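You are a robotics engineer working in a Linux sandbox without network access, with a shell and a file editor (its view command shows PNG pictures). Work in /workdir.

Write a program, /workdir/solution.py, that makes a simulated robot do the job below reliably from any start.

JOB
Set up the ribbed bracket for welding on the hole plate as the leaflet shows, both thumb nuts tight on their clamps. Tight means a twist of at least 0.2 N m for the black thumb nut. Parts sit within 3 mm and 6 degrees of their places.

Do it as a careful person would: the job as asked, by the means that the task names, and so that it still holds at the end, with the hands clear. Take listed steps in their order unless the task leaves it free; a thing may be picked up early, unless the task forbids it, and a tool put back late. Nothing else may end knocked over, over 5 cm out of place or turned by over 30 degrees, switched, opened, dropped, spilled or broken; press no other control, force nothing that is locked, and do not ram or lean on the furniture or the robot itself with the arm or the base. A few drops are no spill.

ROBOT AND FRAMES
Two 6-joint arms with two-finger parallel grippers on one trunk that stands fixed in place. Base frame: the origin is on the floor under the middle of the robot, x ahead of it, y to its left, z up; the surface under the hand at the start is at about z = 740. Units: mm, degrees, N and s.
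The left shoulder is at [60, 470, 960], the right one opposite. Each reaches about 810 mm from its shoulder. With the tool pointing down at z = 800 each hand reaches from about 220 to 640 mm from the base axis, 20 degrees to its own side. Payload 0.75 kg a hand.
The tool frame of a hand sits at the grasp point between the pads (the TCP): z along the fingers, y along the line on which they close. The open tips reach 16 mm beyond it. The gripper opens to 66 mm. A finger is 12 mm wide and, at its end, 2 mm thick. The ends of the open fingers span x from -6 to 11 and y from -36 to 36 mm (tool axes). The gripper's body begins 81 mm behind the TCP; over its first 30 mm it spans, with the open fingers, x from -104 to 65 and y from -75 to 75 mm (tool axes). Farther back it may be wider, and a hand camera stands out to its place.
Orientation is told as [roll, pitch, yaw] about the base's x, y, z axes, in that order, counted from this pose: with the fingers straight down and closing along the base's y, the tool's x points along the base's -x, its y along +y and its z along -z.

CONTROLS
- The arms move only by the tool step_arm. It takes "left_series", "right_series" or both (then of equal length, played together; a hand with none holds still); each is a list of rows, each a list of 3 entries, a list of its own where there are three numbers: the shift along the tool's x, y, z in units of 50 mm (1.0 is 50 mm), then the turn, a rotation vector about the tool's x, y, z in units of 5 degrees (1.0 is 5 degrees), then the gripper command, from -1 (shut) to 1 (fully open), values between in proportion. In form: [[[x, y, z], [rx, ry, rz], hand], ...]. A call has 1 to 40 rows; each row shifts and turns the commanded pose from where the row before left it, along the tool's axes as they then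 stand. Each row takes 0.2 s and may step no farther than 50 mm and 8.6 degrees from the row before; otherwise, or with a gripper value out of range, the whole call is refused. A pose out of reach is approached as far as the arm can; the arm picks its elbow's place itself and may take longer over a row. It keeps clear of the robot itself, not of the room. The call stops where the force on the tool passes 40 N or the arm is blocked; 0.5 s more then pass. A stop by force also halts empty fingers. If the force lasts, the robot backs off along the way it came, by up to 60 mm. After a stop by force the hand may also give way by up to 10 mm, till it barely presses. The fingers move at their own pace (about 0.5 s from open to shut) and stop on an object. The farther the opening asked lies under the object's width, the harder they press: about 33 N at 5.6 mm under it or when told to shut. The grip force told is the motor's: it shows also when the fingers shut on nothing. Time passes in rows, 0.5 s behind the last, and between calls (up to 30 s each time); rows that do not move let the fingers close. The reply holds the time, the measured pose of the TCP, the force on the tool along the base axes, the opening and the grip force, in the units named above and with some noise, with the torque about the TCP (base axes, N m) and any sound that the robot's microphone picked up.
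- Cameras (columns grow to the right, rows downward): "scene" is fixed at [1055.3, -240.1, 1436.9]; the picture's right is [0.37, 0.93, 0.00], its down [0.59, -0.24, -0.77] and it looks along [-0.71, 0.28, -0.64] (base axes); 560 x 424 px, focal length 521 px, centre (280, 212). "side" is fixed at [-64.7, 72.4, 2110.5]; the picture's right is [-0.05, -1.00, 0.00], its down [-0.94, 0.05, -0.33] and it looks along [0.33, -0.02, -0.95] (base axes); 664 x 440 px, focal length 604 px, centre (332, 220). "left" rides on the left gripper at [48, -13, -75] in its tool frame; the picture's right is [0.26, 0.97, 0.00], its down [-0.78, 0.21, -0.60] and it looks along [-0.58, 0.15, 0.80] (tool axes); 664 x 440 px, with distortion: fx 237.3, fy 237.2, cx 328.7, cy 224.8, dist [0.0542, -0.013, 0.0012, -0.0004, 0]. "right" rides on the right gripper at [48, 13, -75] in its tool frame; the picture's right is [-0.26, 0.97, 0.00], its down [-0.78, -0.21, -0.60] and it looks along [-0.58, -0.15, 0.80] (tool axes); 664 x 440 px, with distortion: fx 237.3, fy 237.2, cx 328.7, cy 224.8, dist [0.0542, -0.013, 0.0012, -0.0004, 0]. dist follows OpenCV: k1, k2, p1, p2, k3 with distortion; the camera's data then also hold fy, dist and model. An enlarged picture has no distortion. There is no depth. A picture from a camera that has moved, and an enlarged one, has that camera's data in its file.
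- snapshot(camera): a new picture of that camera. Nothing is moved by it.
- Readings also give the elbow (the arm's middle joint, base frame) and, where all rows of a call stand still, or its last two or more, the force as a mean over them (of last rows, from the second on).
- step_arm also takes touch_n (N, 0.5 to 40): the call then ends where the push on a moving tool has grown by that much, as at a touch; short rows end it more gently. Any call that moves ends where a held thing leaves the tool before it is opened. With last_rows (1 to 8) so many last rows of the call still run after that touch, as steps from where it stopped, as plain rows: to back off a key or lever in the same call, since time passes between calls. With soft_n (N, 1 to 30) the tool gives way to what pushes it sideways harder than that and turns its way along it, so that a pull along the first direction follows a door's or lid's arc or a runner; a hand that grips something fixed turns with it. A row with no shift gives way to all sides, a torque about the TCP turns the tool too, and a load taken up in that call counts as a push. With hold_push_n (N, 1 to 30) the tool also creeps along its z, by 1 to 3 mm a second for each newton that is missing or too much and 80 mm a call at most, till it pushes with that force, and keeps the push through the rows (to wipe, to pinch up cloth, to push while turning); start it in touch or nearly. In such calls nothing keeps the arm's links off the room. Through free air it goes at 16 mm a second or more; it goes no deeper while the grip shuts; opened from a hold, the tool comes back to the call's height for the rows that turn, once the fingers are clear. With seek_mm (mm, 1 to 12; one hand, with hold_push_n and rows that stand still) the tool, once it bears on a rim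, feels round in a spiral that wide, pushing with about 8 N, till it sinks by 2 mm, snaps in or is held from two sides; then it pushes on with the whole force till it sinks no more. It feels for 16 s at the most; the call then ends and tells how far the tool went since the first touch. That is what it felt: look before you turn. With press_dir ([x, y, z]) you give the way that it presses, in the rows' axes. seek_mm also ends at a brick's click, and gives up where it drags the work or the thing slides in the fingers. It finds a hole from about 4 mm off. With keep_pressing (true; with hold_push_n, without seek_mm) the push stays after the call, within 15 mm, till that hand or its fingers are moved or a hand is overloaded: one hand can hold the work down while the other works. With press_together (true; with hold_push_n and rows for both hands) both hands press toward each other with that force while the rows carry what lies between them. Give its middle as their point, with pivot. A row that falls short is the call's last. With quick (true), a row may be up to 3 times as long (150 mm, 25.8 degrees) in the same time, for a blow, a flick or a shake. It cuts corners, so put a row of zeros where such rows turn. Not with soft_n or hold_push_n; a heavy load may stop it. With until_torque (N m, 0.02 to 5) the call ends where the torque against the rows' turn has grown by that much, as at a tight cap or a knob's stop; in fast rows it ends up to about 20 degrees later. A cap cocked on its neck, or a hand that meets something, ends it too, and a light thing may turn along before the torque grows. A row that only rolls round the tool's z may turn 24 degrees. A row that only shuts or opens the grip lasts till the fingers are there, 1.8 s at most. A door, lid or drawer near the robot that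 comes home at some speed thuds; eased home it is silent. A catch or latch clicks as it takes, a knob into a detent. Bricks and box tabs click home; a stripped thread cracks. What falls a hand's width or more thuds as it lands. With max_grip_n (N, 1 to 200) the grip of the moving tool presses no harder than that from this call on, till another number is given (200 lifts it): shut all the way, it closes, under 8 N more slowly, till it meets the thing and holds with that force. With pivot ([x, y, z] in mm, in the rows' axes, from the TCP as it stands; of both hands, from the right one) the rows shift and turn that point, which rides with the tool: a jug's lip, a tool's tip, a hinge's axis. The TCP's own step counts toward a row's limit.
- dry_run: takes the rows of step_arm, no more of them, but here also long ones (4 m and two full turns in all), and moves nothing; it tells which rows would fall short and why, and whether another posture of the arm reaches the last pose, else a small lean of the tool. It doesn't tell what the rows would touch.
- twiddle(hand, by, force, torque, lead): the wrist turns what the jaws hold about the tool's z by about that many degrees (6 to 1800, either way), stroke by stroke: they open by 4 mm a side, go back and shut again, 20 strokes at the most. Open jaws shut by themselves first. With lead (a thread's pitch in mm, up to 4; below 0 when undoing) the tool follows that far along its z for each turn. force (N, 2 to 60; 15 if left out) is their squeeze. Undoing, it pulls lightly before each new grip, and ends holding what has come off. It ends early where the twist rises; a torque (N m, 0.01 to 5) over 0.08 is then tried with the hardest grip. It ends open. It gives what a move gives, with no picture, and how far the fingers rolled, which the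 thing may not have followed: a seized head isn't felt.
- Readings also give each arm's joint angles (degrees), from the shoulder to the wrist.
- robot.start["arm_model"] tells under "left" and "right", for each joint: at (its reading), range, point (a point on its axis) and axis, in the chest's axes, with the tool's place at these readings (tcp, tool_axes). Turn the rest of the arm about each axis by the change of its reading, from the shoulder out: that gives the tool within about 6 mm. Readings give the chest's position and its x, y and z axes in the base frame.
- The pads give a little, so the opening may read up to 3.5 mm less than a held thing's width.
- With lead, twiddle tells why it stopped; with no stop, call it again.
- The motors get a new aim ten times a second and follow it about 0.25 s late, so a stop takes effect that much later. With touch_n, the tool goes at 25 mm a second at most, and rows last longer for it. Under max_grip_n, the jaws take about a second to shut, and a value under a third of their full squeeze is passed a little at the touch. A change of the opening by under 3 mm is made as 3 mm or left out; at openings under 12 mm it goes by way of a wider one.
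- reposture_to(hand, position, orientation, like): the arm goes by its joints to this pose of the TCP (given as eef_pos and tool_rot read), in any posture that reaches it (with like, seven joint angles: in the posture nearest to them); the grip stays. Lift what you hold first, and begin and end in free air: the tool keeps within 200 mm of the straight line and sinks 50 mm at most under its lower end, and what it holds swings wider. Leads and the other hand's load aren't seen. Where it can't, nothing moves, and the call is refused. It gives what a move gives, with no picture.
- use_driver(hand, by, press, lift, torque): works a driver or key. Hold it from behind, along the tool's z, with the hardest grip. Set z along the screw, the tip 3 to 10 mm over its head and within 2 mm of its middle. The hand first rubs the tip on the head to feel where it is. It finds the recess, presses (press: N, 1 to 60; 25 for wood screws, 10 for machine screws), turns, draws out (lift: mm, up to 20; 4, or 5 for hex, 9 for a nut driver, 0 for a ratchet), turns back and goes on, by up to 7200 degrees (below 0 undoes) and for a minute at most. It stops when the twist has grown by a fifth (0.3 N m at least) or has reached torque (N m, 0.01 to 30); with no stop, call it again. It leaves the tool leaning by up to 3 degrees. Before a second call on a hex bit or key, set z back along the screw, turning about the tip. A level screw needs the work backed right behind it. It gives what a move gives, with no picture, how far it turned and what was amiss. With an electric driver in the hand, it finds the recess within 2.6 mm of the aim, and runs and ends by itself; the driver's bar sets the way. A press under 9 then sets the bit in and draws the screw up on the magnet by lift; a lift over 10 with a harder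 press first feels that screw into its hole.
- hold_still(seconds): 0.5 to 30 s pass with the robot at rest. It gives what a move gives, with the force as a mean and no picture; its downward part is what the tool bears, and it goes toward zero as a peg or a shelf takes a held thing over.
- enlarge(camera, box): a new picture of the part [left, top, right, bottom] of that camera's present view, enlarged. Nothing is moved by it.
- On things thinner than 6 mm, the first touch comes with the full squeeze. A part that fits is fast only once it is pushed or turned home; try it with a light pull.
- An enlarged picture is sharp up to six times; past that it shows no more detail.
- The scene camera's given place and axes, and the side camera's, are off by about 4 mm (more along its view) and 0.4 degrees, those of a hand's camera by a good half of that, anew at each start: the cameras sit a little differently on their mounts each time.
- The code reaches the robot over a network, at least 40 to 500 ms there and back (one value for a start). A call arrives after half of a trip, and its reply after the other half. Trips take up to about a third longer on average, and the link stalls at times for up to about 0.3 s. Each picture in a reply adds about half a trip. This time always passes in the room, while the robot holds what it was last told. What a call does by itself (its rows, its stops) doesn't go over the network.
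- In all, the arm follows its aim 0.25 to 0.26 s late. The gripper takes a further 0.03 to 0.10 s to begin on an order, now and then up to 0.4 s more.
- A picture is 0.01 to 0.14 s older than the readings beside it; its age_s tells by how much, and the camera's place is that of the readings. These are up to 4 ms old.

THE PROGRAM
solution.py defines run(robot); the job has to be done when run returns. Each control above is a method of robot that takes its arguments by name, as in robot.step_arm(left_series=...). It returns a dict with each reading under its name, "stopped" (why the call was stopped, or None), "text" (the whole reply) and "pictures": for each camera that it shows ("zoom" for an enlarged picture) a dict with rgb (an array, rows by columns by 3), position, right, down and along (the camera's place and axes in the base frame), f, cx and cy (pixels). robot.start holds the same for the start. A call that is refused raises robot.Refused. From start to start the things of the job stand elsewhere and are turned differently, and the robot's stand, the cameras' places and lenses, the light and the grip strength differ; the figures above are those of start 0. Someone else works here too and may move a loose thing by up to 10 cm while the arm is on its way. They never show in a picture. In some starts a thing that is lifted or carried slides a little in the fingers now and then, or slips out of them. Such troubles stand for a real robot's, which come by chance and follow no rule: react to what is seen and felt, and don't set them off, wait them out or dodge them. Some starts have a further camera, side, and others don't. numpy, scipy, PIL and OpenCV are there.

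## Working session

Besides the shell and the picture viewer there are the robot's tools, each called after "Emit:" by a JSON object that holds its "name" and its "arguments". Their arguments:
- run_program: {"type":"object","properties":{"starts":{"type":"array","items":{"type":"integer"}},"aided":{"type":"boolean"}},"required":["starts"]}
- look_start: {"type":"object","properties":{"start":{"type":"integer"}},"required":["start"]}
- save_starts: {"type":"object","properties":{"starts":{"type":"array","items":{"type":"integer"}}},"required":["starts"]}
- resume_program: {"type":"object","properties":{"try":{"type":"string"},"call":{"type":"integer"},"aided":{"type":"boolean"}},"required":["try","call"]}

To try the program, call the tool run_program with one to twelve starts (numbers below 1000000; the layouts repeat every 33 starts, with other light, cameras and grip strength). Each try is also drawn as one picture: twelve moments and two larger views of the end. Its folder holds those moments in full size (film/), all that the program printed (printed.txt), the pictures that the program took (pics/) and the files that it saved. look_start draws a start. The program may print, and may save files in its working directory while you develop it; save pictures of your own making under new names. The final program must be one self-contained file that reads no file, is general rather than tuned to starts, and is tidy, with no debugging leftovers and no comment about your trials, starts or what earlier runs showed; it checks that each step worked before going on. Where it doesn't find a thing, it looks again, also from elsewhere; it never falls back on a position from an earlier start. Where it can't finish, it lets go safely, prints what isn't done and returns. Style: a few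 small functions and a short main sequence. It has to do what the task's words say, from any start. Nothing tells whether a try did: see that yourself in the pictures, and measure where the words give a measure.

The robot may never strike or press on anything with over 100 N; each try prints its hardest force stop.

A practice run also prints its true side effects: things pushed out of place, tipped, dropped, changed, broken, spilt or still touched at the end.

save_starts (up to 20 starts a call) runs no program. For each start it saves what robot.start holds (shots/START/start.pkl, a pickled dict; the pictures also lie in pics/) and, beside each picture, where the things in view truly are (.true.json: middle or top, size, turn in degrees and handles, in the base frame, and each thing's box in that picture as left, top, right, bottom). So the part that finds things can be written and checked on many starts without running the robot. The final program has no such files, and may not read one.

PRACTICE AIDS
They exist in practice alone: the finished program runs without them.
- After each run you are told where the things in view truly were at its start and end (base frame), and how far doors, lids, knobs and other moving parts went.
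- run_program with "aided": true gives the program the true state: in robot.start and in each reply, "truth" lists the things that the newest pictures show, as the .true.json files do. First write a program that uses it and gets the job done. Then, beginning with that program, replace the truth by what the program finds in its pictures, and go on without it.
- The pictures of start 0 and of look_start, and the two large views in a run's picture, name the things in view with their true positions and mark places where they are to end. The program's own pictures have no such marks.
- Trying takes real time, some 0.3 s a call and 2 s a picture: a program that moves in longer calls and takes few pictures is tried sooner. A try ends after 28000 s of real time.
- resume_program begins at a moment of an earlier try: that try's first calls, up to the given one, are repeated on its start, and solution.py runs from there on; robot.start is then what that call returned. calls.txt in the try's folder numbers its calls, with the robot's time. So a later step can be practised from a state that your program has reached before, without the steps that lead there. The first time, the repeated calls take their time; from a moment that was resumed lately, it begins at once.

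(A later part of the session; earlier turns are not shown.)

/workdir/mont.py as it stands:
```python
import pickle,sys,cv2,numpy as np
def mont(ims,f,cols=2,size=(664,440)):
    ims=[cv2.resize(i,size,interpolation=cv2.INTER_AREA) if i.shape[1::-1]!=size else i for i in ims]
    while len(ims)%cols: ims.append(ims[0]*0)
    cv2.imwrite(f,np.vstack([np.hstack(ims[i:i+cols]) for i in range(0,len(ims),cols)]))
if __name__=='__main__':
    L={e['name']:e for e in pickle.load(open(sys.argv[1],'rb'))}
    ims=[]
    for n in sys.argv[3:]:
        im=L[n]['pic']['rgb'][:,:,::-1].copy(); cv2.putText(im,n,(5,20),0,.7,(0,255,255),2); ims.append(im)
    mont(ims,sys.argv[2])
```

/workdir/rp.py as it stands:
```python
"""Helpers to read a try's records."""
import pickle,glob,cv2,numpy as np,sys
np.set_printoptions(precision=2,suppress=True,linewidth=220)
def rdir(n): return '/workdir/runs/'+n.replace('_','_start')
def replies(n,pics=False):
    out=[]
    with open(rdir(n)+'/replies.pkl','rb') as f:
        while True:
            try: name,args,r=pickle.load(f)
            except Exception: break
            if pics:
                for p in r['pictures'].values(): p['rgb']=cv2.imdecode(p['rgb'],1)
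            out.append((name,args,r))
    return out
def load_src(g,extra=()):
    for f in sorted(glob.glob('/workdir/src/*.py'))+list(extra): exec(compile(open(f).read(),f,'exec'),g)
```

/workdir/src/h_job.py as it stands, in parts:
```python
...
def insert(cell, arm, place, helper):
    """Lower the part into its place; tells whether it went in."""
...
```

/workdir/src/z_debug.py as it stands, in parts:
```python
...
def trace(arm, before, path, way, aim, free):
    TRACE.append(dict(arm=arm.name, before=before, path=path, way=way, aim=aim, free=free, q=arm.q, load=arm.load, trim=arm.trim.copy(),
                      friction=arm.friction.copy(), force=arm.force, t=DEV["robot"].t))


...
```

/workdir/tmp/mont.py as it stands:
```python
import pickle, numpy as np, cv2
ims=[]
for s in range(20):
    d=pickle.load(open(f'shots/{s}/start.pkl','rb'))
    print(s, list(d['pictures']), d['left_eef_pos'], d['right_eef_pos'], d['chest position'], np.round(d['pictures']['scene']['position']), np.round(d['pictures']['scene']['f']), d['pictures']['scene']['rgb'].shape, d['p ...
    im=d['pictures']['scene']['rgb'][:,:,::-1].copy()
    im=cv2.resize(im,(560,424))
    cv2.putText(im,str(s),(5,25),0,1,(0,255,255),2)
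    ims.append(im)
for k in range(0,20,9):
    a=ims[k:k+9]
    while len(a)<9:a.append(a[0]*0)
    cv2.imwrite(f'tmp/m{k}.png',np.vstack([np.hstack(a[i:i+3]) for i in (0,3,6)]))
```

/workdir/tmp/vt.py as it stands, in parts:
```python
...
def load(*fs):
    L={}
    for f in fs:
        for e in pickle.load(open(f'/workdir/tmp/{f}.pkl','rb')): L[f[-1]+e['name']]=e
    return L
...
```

```bash
cd /workdir && export OMP_NUM_THREADS=1; cat tmp/lay.py | head -30; python3 - <<'EOF'
import sys; sys.path.insert(0,'/workdir')
from rp import *
R=replies('019_0')
print([ (n,len(r.get('truth') or [])) for n,a,r in R[195:210]])
print(R[204][2].get('truth'))
load_src(globals())
T=[e for f in glob.glob('runs/022_*/trace.pkl')+['runs/019_start0/trace.pkl'] for e in pickle.load(open(f,'rb'))]
q3=np.array([e['q'][2] for e in T]); F=np.array([np.linalg.norm(e['force']) for e in T])
for a in range(20,110,10):
    m=(q3>=a)&(q3<a+10)
    if m.any(): print(a,m.sum(),np.percentile(F[m],[50,90,100]))
EOF
```

```text
import pickle, numpy as np, json,cv2,sys
sys.path.insert(0,'/workdir')
from mont import mont
def rect(p,z,x0,x1,y0,y1,res):
    xs=np.arange(x1,x0,-res); ys=np.arange(y1,y0,-res)
    X,Y=np.meshgrid(xs,ys,indexing='ij')
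    P=np.stack([X,Y,np.full_like(X,z)],-1)-p['position']
    u=P@p['right']/(P@p['along'])*p['f']+p['cx']; v=P@p['down']/(P@p['along'])*p['f']+p['cy']
    return cv2.remap(p['rgb'][:,:,::-1].copy(),(u-.5).astype('f4'),(v-.5).astype('f4'),cv2.INTER_CUBIC)
def truth(s):
    T={}
    for c in('scene','side','left','right'):
        for t in json.load(open(f'/workdir/shots/{s}/pics/000_{c}.true.json'))['things']: T[t['name'],tuple(t['centre'])]=t
    return list(T.values())
if __name__=='__main__':
  ims=[]
  for s in range(20):
    d=pickle.load(open(f'shots/{s}/start.pkl','rb')); w=[t for t in truth(s) if 'web' in t['name']][0]['centre']; X,Y=w[0]+20,w[1]-290
    im=rect(d['pictures']['side'],745,X-320,X+380,Y-500,Y+500,2.)
    cv2.putText(im,f'{s} {X:.0f} {Y:.0f}',(5,15),0,.5,(0,255,255)); cv2.drawMarker(im,(250,190),(0,255,0)); ims.append(im)
  mont(ims,'tmp/a.png',4,(500,350))
[('step_arm', 16), ('step_arm', 16), ('step_arm', 16), ('enlarge', 16), ('enlarge', 16), ('step_arm', 16), ('step_arm', 16), ('step_arm', 16), ('step_arm', 16), ('enlarge', 16), ('step_arm', 16), ('enlarge', 16), ('step_arm', 16), ('step_arm', 16), ('step_arm', 16)]
[{'name': 'copper backing plate', 'centre': [440.0, 70.0, 767.0], 'size': [200.0, 56.0, 4.0], 'yaw': 90.0, 'tilt': 0, 'foot_top_z': [765.0, 769.0]}, {'name': 'bracket foot plate', 'centre': [429.0, -237.0, 752.0], 'size': [200.0, 56.0, 5.0], 'yaw': -91.0, 'tilt': 0, 'foot_top_z': [750.0, 755.0]}, {'name': 'bracket top plate', 'centre': [527.0, -256.0, 753.0], 'size': [150.0, 56.0, 6.0], 'yaw': -91.0, 'tilt': 0, 'foot_top_z': [750.0, 756.0]}, {'name': 'bracket web', 'centre': [420.0, 360.0, 775.0], 'size': [124.0, 4.0, 59.0], 'yaw': -90.0, 'tilt': 0, 'foot_top_z': [745.0, 804.0]}, {'name': 'bracket rib', 'centre': [498.0, 426.0, 770.0],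 'size': [54.0, 4.0, 50.0], 'yaw': 0.0, 'tilt': 0, 'foot_top_z': [745.0, 795.0]}, {'name': 'bracket rib', 'centre': [498.0, 382.0, 770.0], 'size': [54.0, 4.0, 50.0], 'yaw': 0.0, 'tilt': 0, 'foot_top_z': [745.0, 795.0]}, {'name': 'bracket rib', 'centre': [498.0, 338.0, 770.0], 'size': [54.0, 4.0, 50.0], 'yaw': 0.0, 'tilt': 0, 'foot_top_z': [745.0, 795.0]}, {'name': 'bracket rib', 'centre': [498.0, 294.0, 770.0], 'size': [54.0, 4.0, 50.0], 'yaw': 0.0, 'tilt': 0, 'foot_top_z': [745.0, 795.0]}, {'name': 'locating pin', 'centre': [440.0, 145.0, 766.0], 'size': [16.0, 16.0, 52.0], 'yaw': -56.0, 'tilt': 0, 'foot_top_z': [740.0, 792.0]}, {'name': 'weld boss', 'centre': [338.0, 347.0, 750.0], 'size': [22.0, 22.0, 20.0], 'yaw': -36.0, 'tilt': 0, 'foot_top_z': [740.0, 760.0]}, {'name': 'strap clamp', 'centre': [233.0, 288.0, 747.0], 'size': [55.0, 24.0, 21.0], 'yaw': -76.0, 'tilt': 11, 'foot_top_z': [731.0, 763.0]}, {'name': 'locating pin', 'centre': [440.0, -5.0, 766.0], 'size': [16.0, 16.0, 52.0], 'yaw': 169.0, 'tilt': 0, 'foot_top_z': [740.0, 792.0]}, {'name': 'weld boss', 'centre': [558.0, 50.0, 750.0], 'size': [22.0, 22.0, 20.0], 'yaw': 126.0, 'tilt': 0, 'foot_top_z': [740.0, 760.0]}, {'name': 'strap clamp', 'centre': [270.0, 5.0, 747.0], 'size': [55.0, 24.0, 21.0], 'yaw': 172.0, 'tilt': 11, 'foot_top_z': [731.0, 763.0]}, {'name': 'black thumb nut', 'centre': [363.0, 268.0, 748.0], 'size': [27.0, 27.0, 16.0], 'yaw': -171.0, 'tilt': 0, 'foot_top_z': [740.0, 756.0]}, {'name': 'black thumb nut', 'centre': [298.0, -61.0, 748.0], 'size': [27.0, 27.0, 16.0], 'yaw': -66.0, 'tilt': 0, 'foot_top_z': [740.0, 756.0]}]
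20 12 [19.56 26.31 27.23]
30 222 [12.58 23.88 32.22]
40 269 [ 8.13 18.21 27.54]
50 125 [ 7.39 13.47 23.57]
60 86 [ 7.07 11.01 18.38]
70 53 [ 5.31 11.62 17.87]
80 3 [4.55 5.4  5.61]
90 7 [ 3.01  7.77 10.34]
100 19 [3.81 6.23 7.1 ]
```

```bash
cd /workdir; ls; wc -l src/*.py; cat build.py; cat src/a_geometry.py src/b_things.py
```

```text
__pycache__
build.py
dev.py
exp
kin.py
mont.py
ov.py
pics
rp.py
runs
shots
solution.py
src
start0
tmp
  212 src/a_geometry.py
  199 src/b_things.py
  213 src/c_vision.py
  249 src/d_arm.py
  202 src/e_cell.py
   90 src/f_find.py
  113 src/g_plan.py
  295 src/h_job.py
  129 src/z_debug.py
 1702 total
"""build.py [final | EXPERIMENT.py]"""
import glob, sys, re
arg = sys.argv[1] if len(sys.argv) > 1 else None
files = sorted(glob.glob('/workdir/src/*.py'))
if arg == 'final':
    text = ''.join(open(f).read() for f in files if 'z_debug' not in f)
    text = ''.join(l for l in text.splitlines(True) if not l.rstrip().endswith('#D'))
else:
    text = ''.join(open(f).read() for f in files) + (open(arg).read() if arg else '') + '\n\nrun = develop(run)\n'
open('/workdir/solution.py', 'w').write(text)
print(len(text.splitlines()), 'lines')
"""Sets up the ribbed bracket on the hole plate, as the leaflet shows.

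Things are found by laying edge models of them on camera pictures. All poses are 4 x 4 matrices in the station's
frame: origin in the middle of the hole plate's top, x away from the robot, y along the plate, z up; mm and degrees.
"""
import copy
import itertools

import cv2
import numpy as np
from numpy.linalg import inv, norm
from scipy.spatial import ConvexHull, cKDTree
from scipy.spatial.transform import Rotation

# ---------------------------------------------------------------- poses

UP = np.array([0.0, 0.0, 1.0])
SAME = np.eye(4)


def rot(vector):
    return Rotation.from_rotvec(np.radians(vector)).as_matrix()


def rotvec(matrix):
    return np.degrees(Rotation.from_matrix(matrix).as_rotvec())


def frame(axes=np.eye(3), origin=(0, 0, 0)):
    pose = np.eye(4)
    pose[:3, :3], pose[:3, 3] = axes, origin
    return pose


def shift(*offset):
    return frame(origin=offset)


def turn(axis, degrees):
    """A turn about axis 0, 1 or 2; an array of angles gives an array of turns."""
    radians, i, j = np.radians(degrees), (axis + 1) % 3, (axis + 2) % 3
    pose = np.tile(SAME, (*np.shape(radians), 1, 1))
    pose[..., i, i] = pose[..., j, j] = np.cos(radians)
    pose[..., j, i], pose[..., i, j] = np.sin(radians), -np.sin(radians)
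    return pose


def apply(pose, points):
    """The points moved by a pose, or by each of an array of poses."""
    origin = pose[..., None, :3, 3] if pose.ndim > 2 else pose[:3, 3]
    return np.asarray(points, float) @ np.swapaxes(pose[..., :3, :3], -1, -2) + origin


def unit(vectors):
    return vectors / np.maximum(norm(vectors, axis=-1, keepdims=True), 1e-9)


def motion(step, about=np.zeros(3)):
    """The motion of a step (shift, rotation vector) that turns about the given point."""
    return frame(rot(step[3:]), about + step[:3]) @ shift(*-about)


def gap(start, end):
    """The step (shift, rotation vector) that leads from one pose to another."""
    return np.r_[end[:3, 3] - start[:3, 3], rotvec(end[:3, :3] @ start[:3, :3].T)]


def angle(a, b):
    return np.degrees(np.arccos(np.clip((a * b).sum(-1), -1, 1)))


def ramp(value, start, full):
    """0 up to start, 1 at full, and growing on from there."""
    return np.maximum((value - start) / (full - start), 0)


def doubt(shifts, turns, axes=SAME):
    """A spread: one column for each way in which a pose may be off by one sigma, along and about the given axes."""
    return np.kron(np.eye(2), axes[:3, :3]) * np.r_[np.broadcast_to(shifts, 3), np.broadcast_to(turns, 3)]


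# ---------------------------------------------------------------- shapes

def outline(length, width, radius=0.0, x=0.0, y=0.0):
    """A rectangle with rounded corners, anticlockwise."""
    steps = np.linspace(0, 90, 7) if radius else [45]
    return np.array([(x + sx * (length / 2 - radius) + radius * np.cos(np.radians(90 * k + a)),
                      y + sy * (width / 2 - radius) + radius * np.sin(np.radians(90 * k + a)))
                     for k, (sx, sy) in enumerate([(1, 1), (-1, 1), (-1, -1), (1, -1)]) for a in steps])


def circle(diameter, x=0.0, y=0.0):
    a = np.linspace(0, 2 * np.pi, 40, endpoint=False)
    return np.c_[x + diameter / 2 * np.cos(a), y + diameter / 2 * np.sin(a)]


def side_normals(loop):
    along = unit(np.roll(loop, -1, 0) - loop)
    return np.c_[along[:, 1], -along[:, 0], np.zeros(len(loop))]


def inset(loop, by):
    after = side_normals(loop)[:, :2]
    before = np.roll(after, 1, 0)
    return loop - by * (after + before) / (1 + (after * before).sum(1, keepdims=True))


class Slab:
    """Loops (points, lower chamfer, upper chamfer) extruded from z0 to z1; all but the first are holes."""
    CELL, RIM = 0.2, 8.0

    def __init__(self, loops, z0, z1, place=SAME):
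        self.loops = [(p if i == 0 else p[::-1], lo, hi) for i, (p, lo, hi) in enumerate(loops)]
        self.z0, self.z1, self.place = z0, z1, place
        self.low, self.high = np.r_[loops[0][0].min(0), z0], np.r_[loops[0][0].max(0), z1]
        self.fields = [self.field([inset(p, (lo, 0, hi)[k]) for p, lo, hi in self.loops]) for k in range(3)]

    def field(self, loops):
        size = np.ceil((self.high - self.low + 2 * self.RIM)[:2] / self.CELL).astype(int) + 1
        solid = np.zeros(size[::-1], np.uint8)
        corners = [np.round((p - self.low[:2] + self.RIM) / self.CELL * 16).astype(np.int32) for p in loops]
        cv2.fillPoly(solid, corners, 1, shift=4)
        return (cv2.distanceTransform(1 - solid, cv2.DIST_L2, 5) - cv2.distanceTransform(solid, cv2.DIST_L2, 5)) * self.CELL

    def distance(self, points):
        """Signed distance of points given in the slab's own frame."""
        flat = points[..., :2] - self.low[:2] + self.RIM
        near = np.clip(flat, 0, (np.array(self.fields[0].shape[::-1]) - 1) * self.CELL)
        col, row = np.moveaxis(np.round(near / self.CELL).astype(int), -1, 0)
        lower, middle, upper = (f[row, col] for f in self.fields)
        under, over = self.z0 - points[..., 2], points[..., 2] - self.z1
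        return np.maximum.reduce([middle + norm(flat - near, axis=-1), under, over,
                                  (lower + under) * 0.707, (upper + over) * 0.707])

    def hides(self, points, eye):
        """Which of the points it hides from the eye (both in its own frame)."""
        rays = eye - points + 1e-9
        a, b = (self.low - points) / rays, (self.high - points) / rays
        enter, leave = np.minimum(a, b).max(1).clip(0), np.maximum(a, b).min(1).clip(None, 1)
        hidden = enter < leave
        share = enter[hidden, None] + (leave - enter)[hidden, None] * np.linspace(0.12, 0.995, 14) ** 2
        hidden[hidden] = (self.distance(points[hidden, None] + share[..., None] * rays[hidden, None]) < -0.05).any(1)
        return hidden

    def solid(self):
        """Points that fill it, 2 mm apart at most."""
        axes = [np.linspace(lo + 0.2, hi - 0.2, int((hi - lo) / 2) + 2) for lo, hi in zip(self.low, self.high)]
        points = np.stack(np.meshgrid(*axes), -1).reshape(-1, 3)
        return apply(self.place, points[self.distance(points) < 0.4])

    def edges(self, spacing):
        """Samples of its edges, as rows of: point, tangent, the two faces' normals, 1 for a crease."""
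        rows = []
        for loop, lo, hi in self.loops:
            walls = side_normals(loop)
            for z, chamfer, cap in ((self.z0, lo, -UP), (self.z1, hi, UP)):
                caps, bevels = np.tile(cap, (len(loop), 1)), unit(walls + cap)
                rims = [(0, 0, walls, caps)] if not chamfer else [(chamfer, 0, bevels, caps), (0, chamfer, walls, bevels)]
                for inward, back, first, second in rims:
                    rows.append(rim_samples(inset(loop, inward), z - cap[2] * back, first, second, spacing))
            height = self.z1 - hi - self.z0 - lo
            count = max(1, round(height / spacing))
            for z in self.z0 + lo + height * (np.arange(count) + 0.5) / count:
                before = np.roll(walls, 1, 0)
                rows.append(np.c_[loop, np.full(len(loop), z), np.tile(UP, (len(loop), 1)), walls, before,
                                  (walls * before).sum(1) < 0.85])
        rows = np.vstack(rows)
        axes = [rows[:, k:k + 3] @ self.place[:3, :3].T for k in (3, 6, 9)]
        return np.c_[apply(self.place, rows[:, :3]), *axes, rows[:, 12]]


def rim_samples(loop, z, first, second, spacing):
    sides = np.roll(loop, -1, 0) - loop
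    lengths = norm(sides, axis=1)
    ends = np.cumsum(lengths)
    count = max(12, round(ends[-1] / spacing))
    at = (np.arange(count) + 0.37) * ends[-1] / count
    k = np.searchsorted(ends, at)
    points = loop[k] + unit(sides[k]) * (at - ends[k] + lengths[k])[:, None]
    return np.c_[points, np.full(count, z), unit(sides[k]), np.zeros(count), first[k], second[k], np.ones(count)]


class Shape:
    """A rigid body made of slabs."""

    def __init__(self, *slabs, spacing=1.2):
        self.slabs = slabs
        self.edges = np.vstack([slab.edges(spacing) for slab in slabs])
        self.solid = np.vstack([slab.solid() for slab in slabs])
        self.corners = self.edges[ConvexHull(self.edges[:, :3]).vertices, :3]
        self.middle = self.solid.mean(0)
        self.radius = norm(self.corners - self.middle, axis=1).max()

    def distance(self, points):
        return np.min([slab.distance(apply(inv(slab.place), points)) for slab in self.slabs], axis=0)

    def hides(self, pose, points, eye):
        backs = [inv(pose @ slab.place) for slab in self.slabs]
        return np.any([slab.hides(apply(b, points), apply(b, eye)) for slab, b in zip(self.slabs, backs)], axis=0)


def hull_points(corners, spacing):
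    """Points that cover the surface of the corners' convex hull."""
    points = [corners]
    for a, b, c in corners[ConvexHull(corners).simplices]:
        count = int(norm([a - b, b - c, c - a], axis=1).max() / spacing) + 1
        shares = np.array([(i, j) for i in range(count + 1) for j in range(count + 1 - i)]) / count
        points.append(a + shares @ [b - a, c - a])
    points = np.vstack(points)
    return points[np.unique(np.round(points / spacing), axis=0, return_index=True)[1]]


# ---------------------------------------------------------------- the gripper (tool axes)

TIP = np.array([3.0, 0.0, 16.0])
OPEN = 66.0
FINGER = [(16, -2, 8, 0, 3), (-15, -13.5, 14.5, 3, 16.5), (-34, -21, 19, 4.8, 22), (-43, -26, 28, 5.7, 24),
          (-53, -30, 29, 6.5, 25), (-72, -25, 22, 7, 26)]  # sections: z, x from, x to, y from, y to
BODY = [([(-26, -72), (24, -72), (32, -94), (32, -101), (-36, -101), (-36, -94)], 76),
        ([(-40, -100), (-104, -92), (-116, -118), (-74, -139), (-40, -133)], 25),
        ([(20, -86), (46, -75), (57, -69), (66, -84), (52, -93), (20, -93)], 22),
        ([(-36, -101), (20, -101), (38, -135), (38, -200), (-30, -200)], 32)]  # outlines in x and z, half widths
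FINGER_BLOCKS = [(np.array([(x, side * y, z) for z, *span in pair for x in span[:2] for y in span[2:]], float), side)
                 for pair in zip(FINGER, FINGER[1:]) for side in (-1, 1)]
BLOCKS = FINGER_BLOCKS + [(np.array([(x, y, z) for x, z in loop for y in (-half, half)], float), 0) for loop, half in BODY]
SKIN = np.vstack([np.c_[points, np.full(len(points), side)] for corners, side in BLOCKS
                  for points in [hull_points(corners, np.interp(corners[:, 2].max(), [-100, -30, 16], [18, 10, 4]))]])
SKIN_ROOM = np.minimum((TIP[2] - SKIN[:, 2]) * 0.06, 6)


def gripper_skin(opening):
    """Points on the gripper at an opening, or at each of an array of openings."""
    return SKIN[:, :3] + np.multiply.outer(opening, np.outer(SKIN[:, 3], [0, 0.5, 0]))


HULL = gripper_skin(OPEN)[ConvexHull(gripper_skin(OPEN)).vertices]


class Fingertips:
    """The edges of the open fingertips that the hand's own camera sees; it can be fitted like a Shape."""

    def __init__(self):
        lines = [((7.8, 0, 16), (-1.6, 0, 16), 12), ((-1.6, 0, 16), (-21.9, 5.6, -40), 50), ((7.8, 3.1, 16), (14.2, 16.4, -15), 30)]
        rows = []
        for side, (start, end, count) in itertools.product((-1, 1), lines):
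            start, end = ((np.array(p) + [0, OPEN / 2, 0]) * [1, side, 1] for p in (start, end))
            rows += [np.r_[start + share * (end - start), unit(end - start), UP, -UP, 1] for share in np.linspace(0.08, 0.92, count)]
        self.edges = np.array(rows)

    def hides(self, pose, points, eye):
        return np.zeros(len(points), bool)


# ---------------------------------------------------------------- the station and the parts

TABLE = -25.0
ACROSS = turn(2, 90)
ON_EDGE = turn(0, 90)
DOWN = turn(1, 180)
STUD_HEIGHT = 28.6

HOLE_PLATE = Shape(Slab([(outline(140, 290, 5), 0, 0)] + [(circle(16.3, x, y), 0, 1.05) for x in (-50, 0, 50)
                                                          for y in range(-125, 126, 50) if x or abs(y) < 100], TABLE, 0),
                   *(Slab([(circle(8, 0, y), 0, 1.1)], 0, STUD_HEIGHT) for y in (-125, 125)), spacing=2)
RACK_SLOTS = {"web": [shift(-20, 290, -15.5) @ ACROSS], "rib": [shift(58, 290 + y, -20) for y in (-66, -22, 22, 66)]}
FURNITURE = [(25, 290, 150, 200, 5), (-20, 290, 14, 112, 24), *((58, 290 + y, 58, 14, 22) for y in (-66, -22, 22, 66)),
             (-140, 220, 44, 220, 10), (-150, 35.5, 93, 19, 10), (-15, -265, 300, 16, 10), (-15, -355, 300, 16, 10)]  # x, y, sizes
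TABLE_AREA = np.array([(-250, -560), (290, 560)])


def plate_shape(length, thickness, hole, hole_at, slotted):
    holes = [(circle(hole, x), 0.75, 0.75) for x in (-hole_at, hole_at)]
    slots = [(outline(20.4, 4.4, 0, x), 0.75, 0.75) for x in (-32, 32) if slotted]
    return Shape(Slab([(outline(length, 56, 5), 0, 0), *holes, *slots], 0, thickness), spacing=1.6)


def sheet_shape(half):
    """An upright sheet, 4 mm thick, from the right half of its outline."""
    half = np.array(half, float)
    return Shape(Slab([(np.vstack([half, half[::-1] * [-1, 1]]), 0, 0)], -2, 2, ON_EDGE))


def web_shape():
    tab = [(22, 0), (22, -3.5), (23, -4.5), (41, -4.5), (42, -3.5), (42, 0)]
    slot = [(3.7, 50), (2.3, 48.6), (2.3, 24.7), (-2.3, 24.7), (-2.3, 48.6), (-3.7, 50)]
    return sheet_shape([*tab, (62, 0), (62, 50), *((48 + x, z) for x, z in slot), *((x, 50 - z) for x, z in tab[::-1]),
                        *((16 + x, z) for x, z in slot)])


class Grasp:
    """A way to hold a part: the tool's pose in the part's frame, the width held and what speaks against it."""

    def __init__(self, point, closing, pitch, depth, width, cost):
        self.pose = shift(*point) @ closing @ turn(1, pitch) @ DOWN @ shift(*(depth * UP - TIP))
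        self.point, self.width, self.cost = np.array(point, float), width, cost
        self.opening = min(width + 13, OPEN)

    def slipped(self, pose):
        """The same grasp with the tool in another pose on the part."""
        grasp = copy.copy(self)
        grasp.pose = pose
        return grasp


def pinches(point, width, depth=3.0, closing=SAME, cost=0.0, pitches=range(-180, 180, 10)):
    """Grasps that close along the y of the closing axes, leaning about that line by each of the pitches."""
    return [Grasp(point, closing, pitch, depth, width, cost) for pitch in pitches]


def edge_pinches(point, width, thickness, closing=SAME, cost=0.0):
    """Grasps across a plate from the z side of the closing axes, the fingertips level with its far face or past it."""
    return [Grasp(point, closing, pitch, (thickness / 2 + past - 5 * abs(np.sin(lean))) / np.cos(lean), width, cost + shallow)
            for pitch in range(-55, 56, 5) for lean in [np.radians(pitch)] for past, shallow in ((-0.6, 3), (3, 0.5), (5.5, 0))]


class Kind:
    """What is known of a kind of part.

    turns: its symmetries; rests: the attitudes in which it can lie, the usual one first; entry: the height over its
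    place at which it meets its mate; play: the sideways error allowed there; drop: how far it may slide down by itself.
    """

    def __init__(self, name, shape, mass, tint, turns, rests, grasps, entry, play, drop=0.0, tows=()):
        self.name, self.shape, self.mass, self.tint, self.turns = name, shape, mass, tint, np.array(turns)
        self.entry, self.play, self.drop, self.tows = entry, play, drop, list(tows)
        self.rests = [shift(*-apply(rest, shape.middle)[:2], -apply(rest, shape.corners)[:, 2].min()) @ rest for rest in rests]
        self.grasps = [grasp for grasp in grasps if self.admits(grasp)]

    def admits(self, grasp):
        skin = apply(grasp.pose, gripper_skin(grasp.width + 3))
        return (self.shape.distance(skin) > 0.3 + SKIN_ROOM * (SKIN[:, 3] == 0)).all()


def plate_kind(name, length, thickness, hole, hole_at, mass, tint, entry, play, drop):
    grasps = [grasp for x in (0, -7, 7, -14, 14, -24, 24)
              for grasp in edge_pinches((x, 0, thickness / 2), 56, thickness, cost=(x / 12) ** 2)]
    rim = length / 2 - hole_at - hole / 2
    tows = [grasp for closing in (ACROSS, inv(ACROSS))
            for grasp in edge_pinches((length / 2 - rim / 2, 0, thickness / 2 + 1), rim, thickness - 2, closing)[::3]]
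    for grasp in tows:
        grasp.opening = rim + 7
    return Kind(name, plate_shape(length, thickness, hole, hole_at, tint == "steel"), mass, tint, HALF_TURNS, [SAME], grasps,
                entry, play, drop, tows)


def sheet_grasps(places, spans):
    """Grasps by the faces at the given places, and by the edges (closing axes, width) for a sheet that lies flat."""
    faces = [grasp for x, z in places for grasp in pinches((x, 0, z), 4, 5, cost=abs(x) / 30, pitches=range(-90, 91, 5))]
    return faces + [grasp for closing, width in spans for side in (0, 180)
                    for grasp in edge_pinches((0, 0, 25), width, 4, ON_EDGE @ turn(0, side) @ closing, cost=3)[::3]]


HALF_TURNS = turn(2, [0, 180])
SPINS = turn(2, np.arange(0, 360, 15))
LYING, UPTURNED = turn(1, 90), turn(1, 180)
FLAT = [turn(0, 90)]
FOUR_WAYS = turn(2, [0, 90, 180, 270])

PIN = Kind("locating pin", Shape(Slab([(circle(16), 1.5, 1.5)], 0, 52)), 0.08, "brass",
           [*SPINS, *(shift(0, 0, 52) @ UPTURNED @ SPINS)], [SAME, LYING], pinches((0, 0, 40), 16, 4), 25, 1.2, drop=4)
COPPER = plate_kind("copper plate", 200, 4, 16.5, 75, 0.39, "orange", 27, 1.0, 5)
FOOT = plate_kind("foot plate", 200, 5, 16.5, 75, 0.41, "steel", 23, 1.0, 2)
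TOP = plate_kind("top plate", 150, 6, 12.5, 59, 0.37, "steel", 4.5, 0.45, 0)
CLAMP = Kind("strap clamp", Shape(Slab([(outline(55, 24, 3, 8.5), 0, 0), (circle(8.5), 0.6, 0.6)], 9, 21),
                                  Slab([(outline(8.5, 22, 0, -14.5), 0, 0)], 0, 9)), 0.1, "orange",
             [SAME], [turn(1, 11), turn(0, 90), turn(0, -90), UPTURNED, turn(1, -90)],
             [grasp for k, closing in enumerate(FOUR_WAYS) for grasp in
              (pinches((8.5, 0, 15), 55, 2, closing, cost=3) if k % 2 else pinches((6, 0, 15.5), 24, 3, closing))]
             + [grasp for side in (90, -90) for grasp in pinches((10, 0, 15), 12, 3, turn(0, side), cost=3)],
             STUD_HEIGHT - 9, 0.7)
NUT = Kind("thumb nut", Shape(Slab([(circle(26.8), 0, 0), (circle(8.4), 0, 0.5)], 5, 16),
                              Slab([(circle(18), 0, 0), (circle(8.4), 0.5, 0)], 0, 5)), 0.04, "black",
           SPINS, [SAME, UPTURNED, LYING], pinches((0, 0, 11), 26.8, 3, pitches=range(-180, 180, 5)), STUD_HEIGHT - 21, 0.6)
WEB = Kind("web", web_shape(), 0.19, "steel", HALF_TURNS, FLAT,
           sheet_grasps([(0, 35), (-30, 37), (30, 37)], [(SAME, 50)]), 4.5, 0.45)
RIB = Kind("rib", sheet_shape([(2.3, 25.3), (2.3, 1.4), (3.7, 0), (27, 0), (27, 50)]), 0.08, "steel", HALF_TURNS,
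           FLAT, sheet_grasps([(0, 39), (-13, 39), (13, 39)], [(SAME, 50), (ACROSS, 54), (inv(ACROSS), 54)]), 50, 0.6)
BOSS = Kind("weld boss", Shape(Slab([(circle(22), 0, 0.8), (circle(8), 0, 0.6)], 0, 14),
                               Slab([(circle(12), 1.2, 0), (circle(8), 0.3, 0)], -6, 0)), 0.04, "steel",
            SPINS, [SAME, LYING, UPTURNED], pinches((0, 0, 8), 22, 3, pitches=range(-180, 180, 5)), 6, 0.7)

LEAFLET = [(PIN, [shift(0, y, TABLE) for y in (-75, 75)]),
           (COPPER, [ACROSS]),
           (FOOT, [shift(0, 0, 4) @ ACROSS]),
           (CLAMP, [shift(0, -125, 0) @ ACROSS, shift(0, 125, 0) @ inv(ACROSS)]),
           (NUT, [shift(0, y, 21) for y in (-125, 125)]),
           (WEB, [shift(0, 0, 9) @ ACROSS]),
           (RIB, [shift(0, y, 9) for y in (-48, -16, 16, 48)]),
           (TOP, [shift(0, 0, 59) @ ACROSS]),
           (BOSS, [shift(0, y, 65) for y in (-59, 59)])]


class Part:
    """One part: where it was last seen (None if it is lost) and the place that it has been fitted in, if any."""

    def __init__(self, kind):
        self.kind, self.pose, self.place, self.failures = kind, None, None, 0

    @property
    def body(self):
        return self.kind.shape, self.pose

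    @property
    def middle(self):
        return apply(self.pose, self.kind.shape.middle)


class Mishap(Exception):
    """A step did not go as planned."""
```

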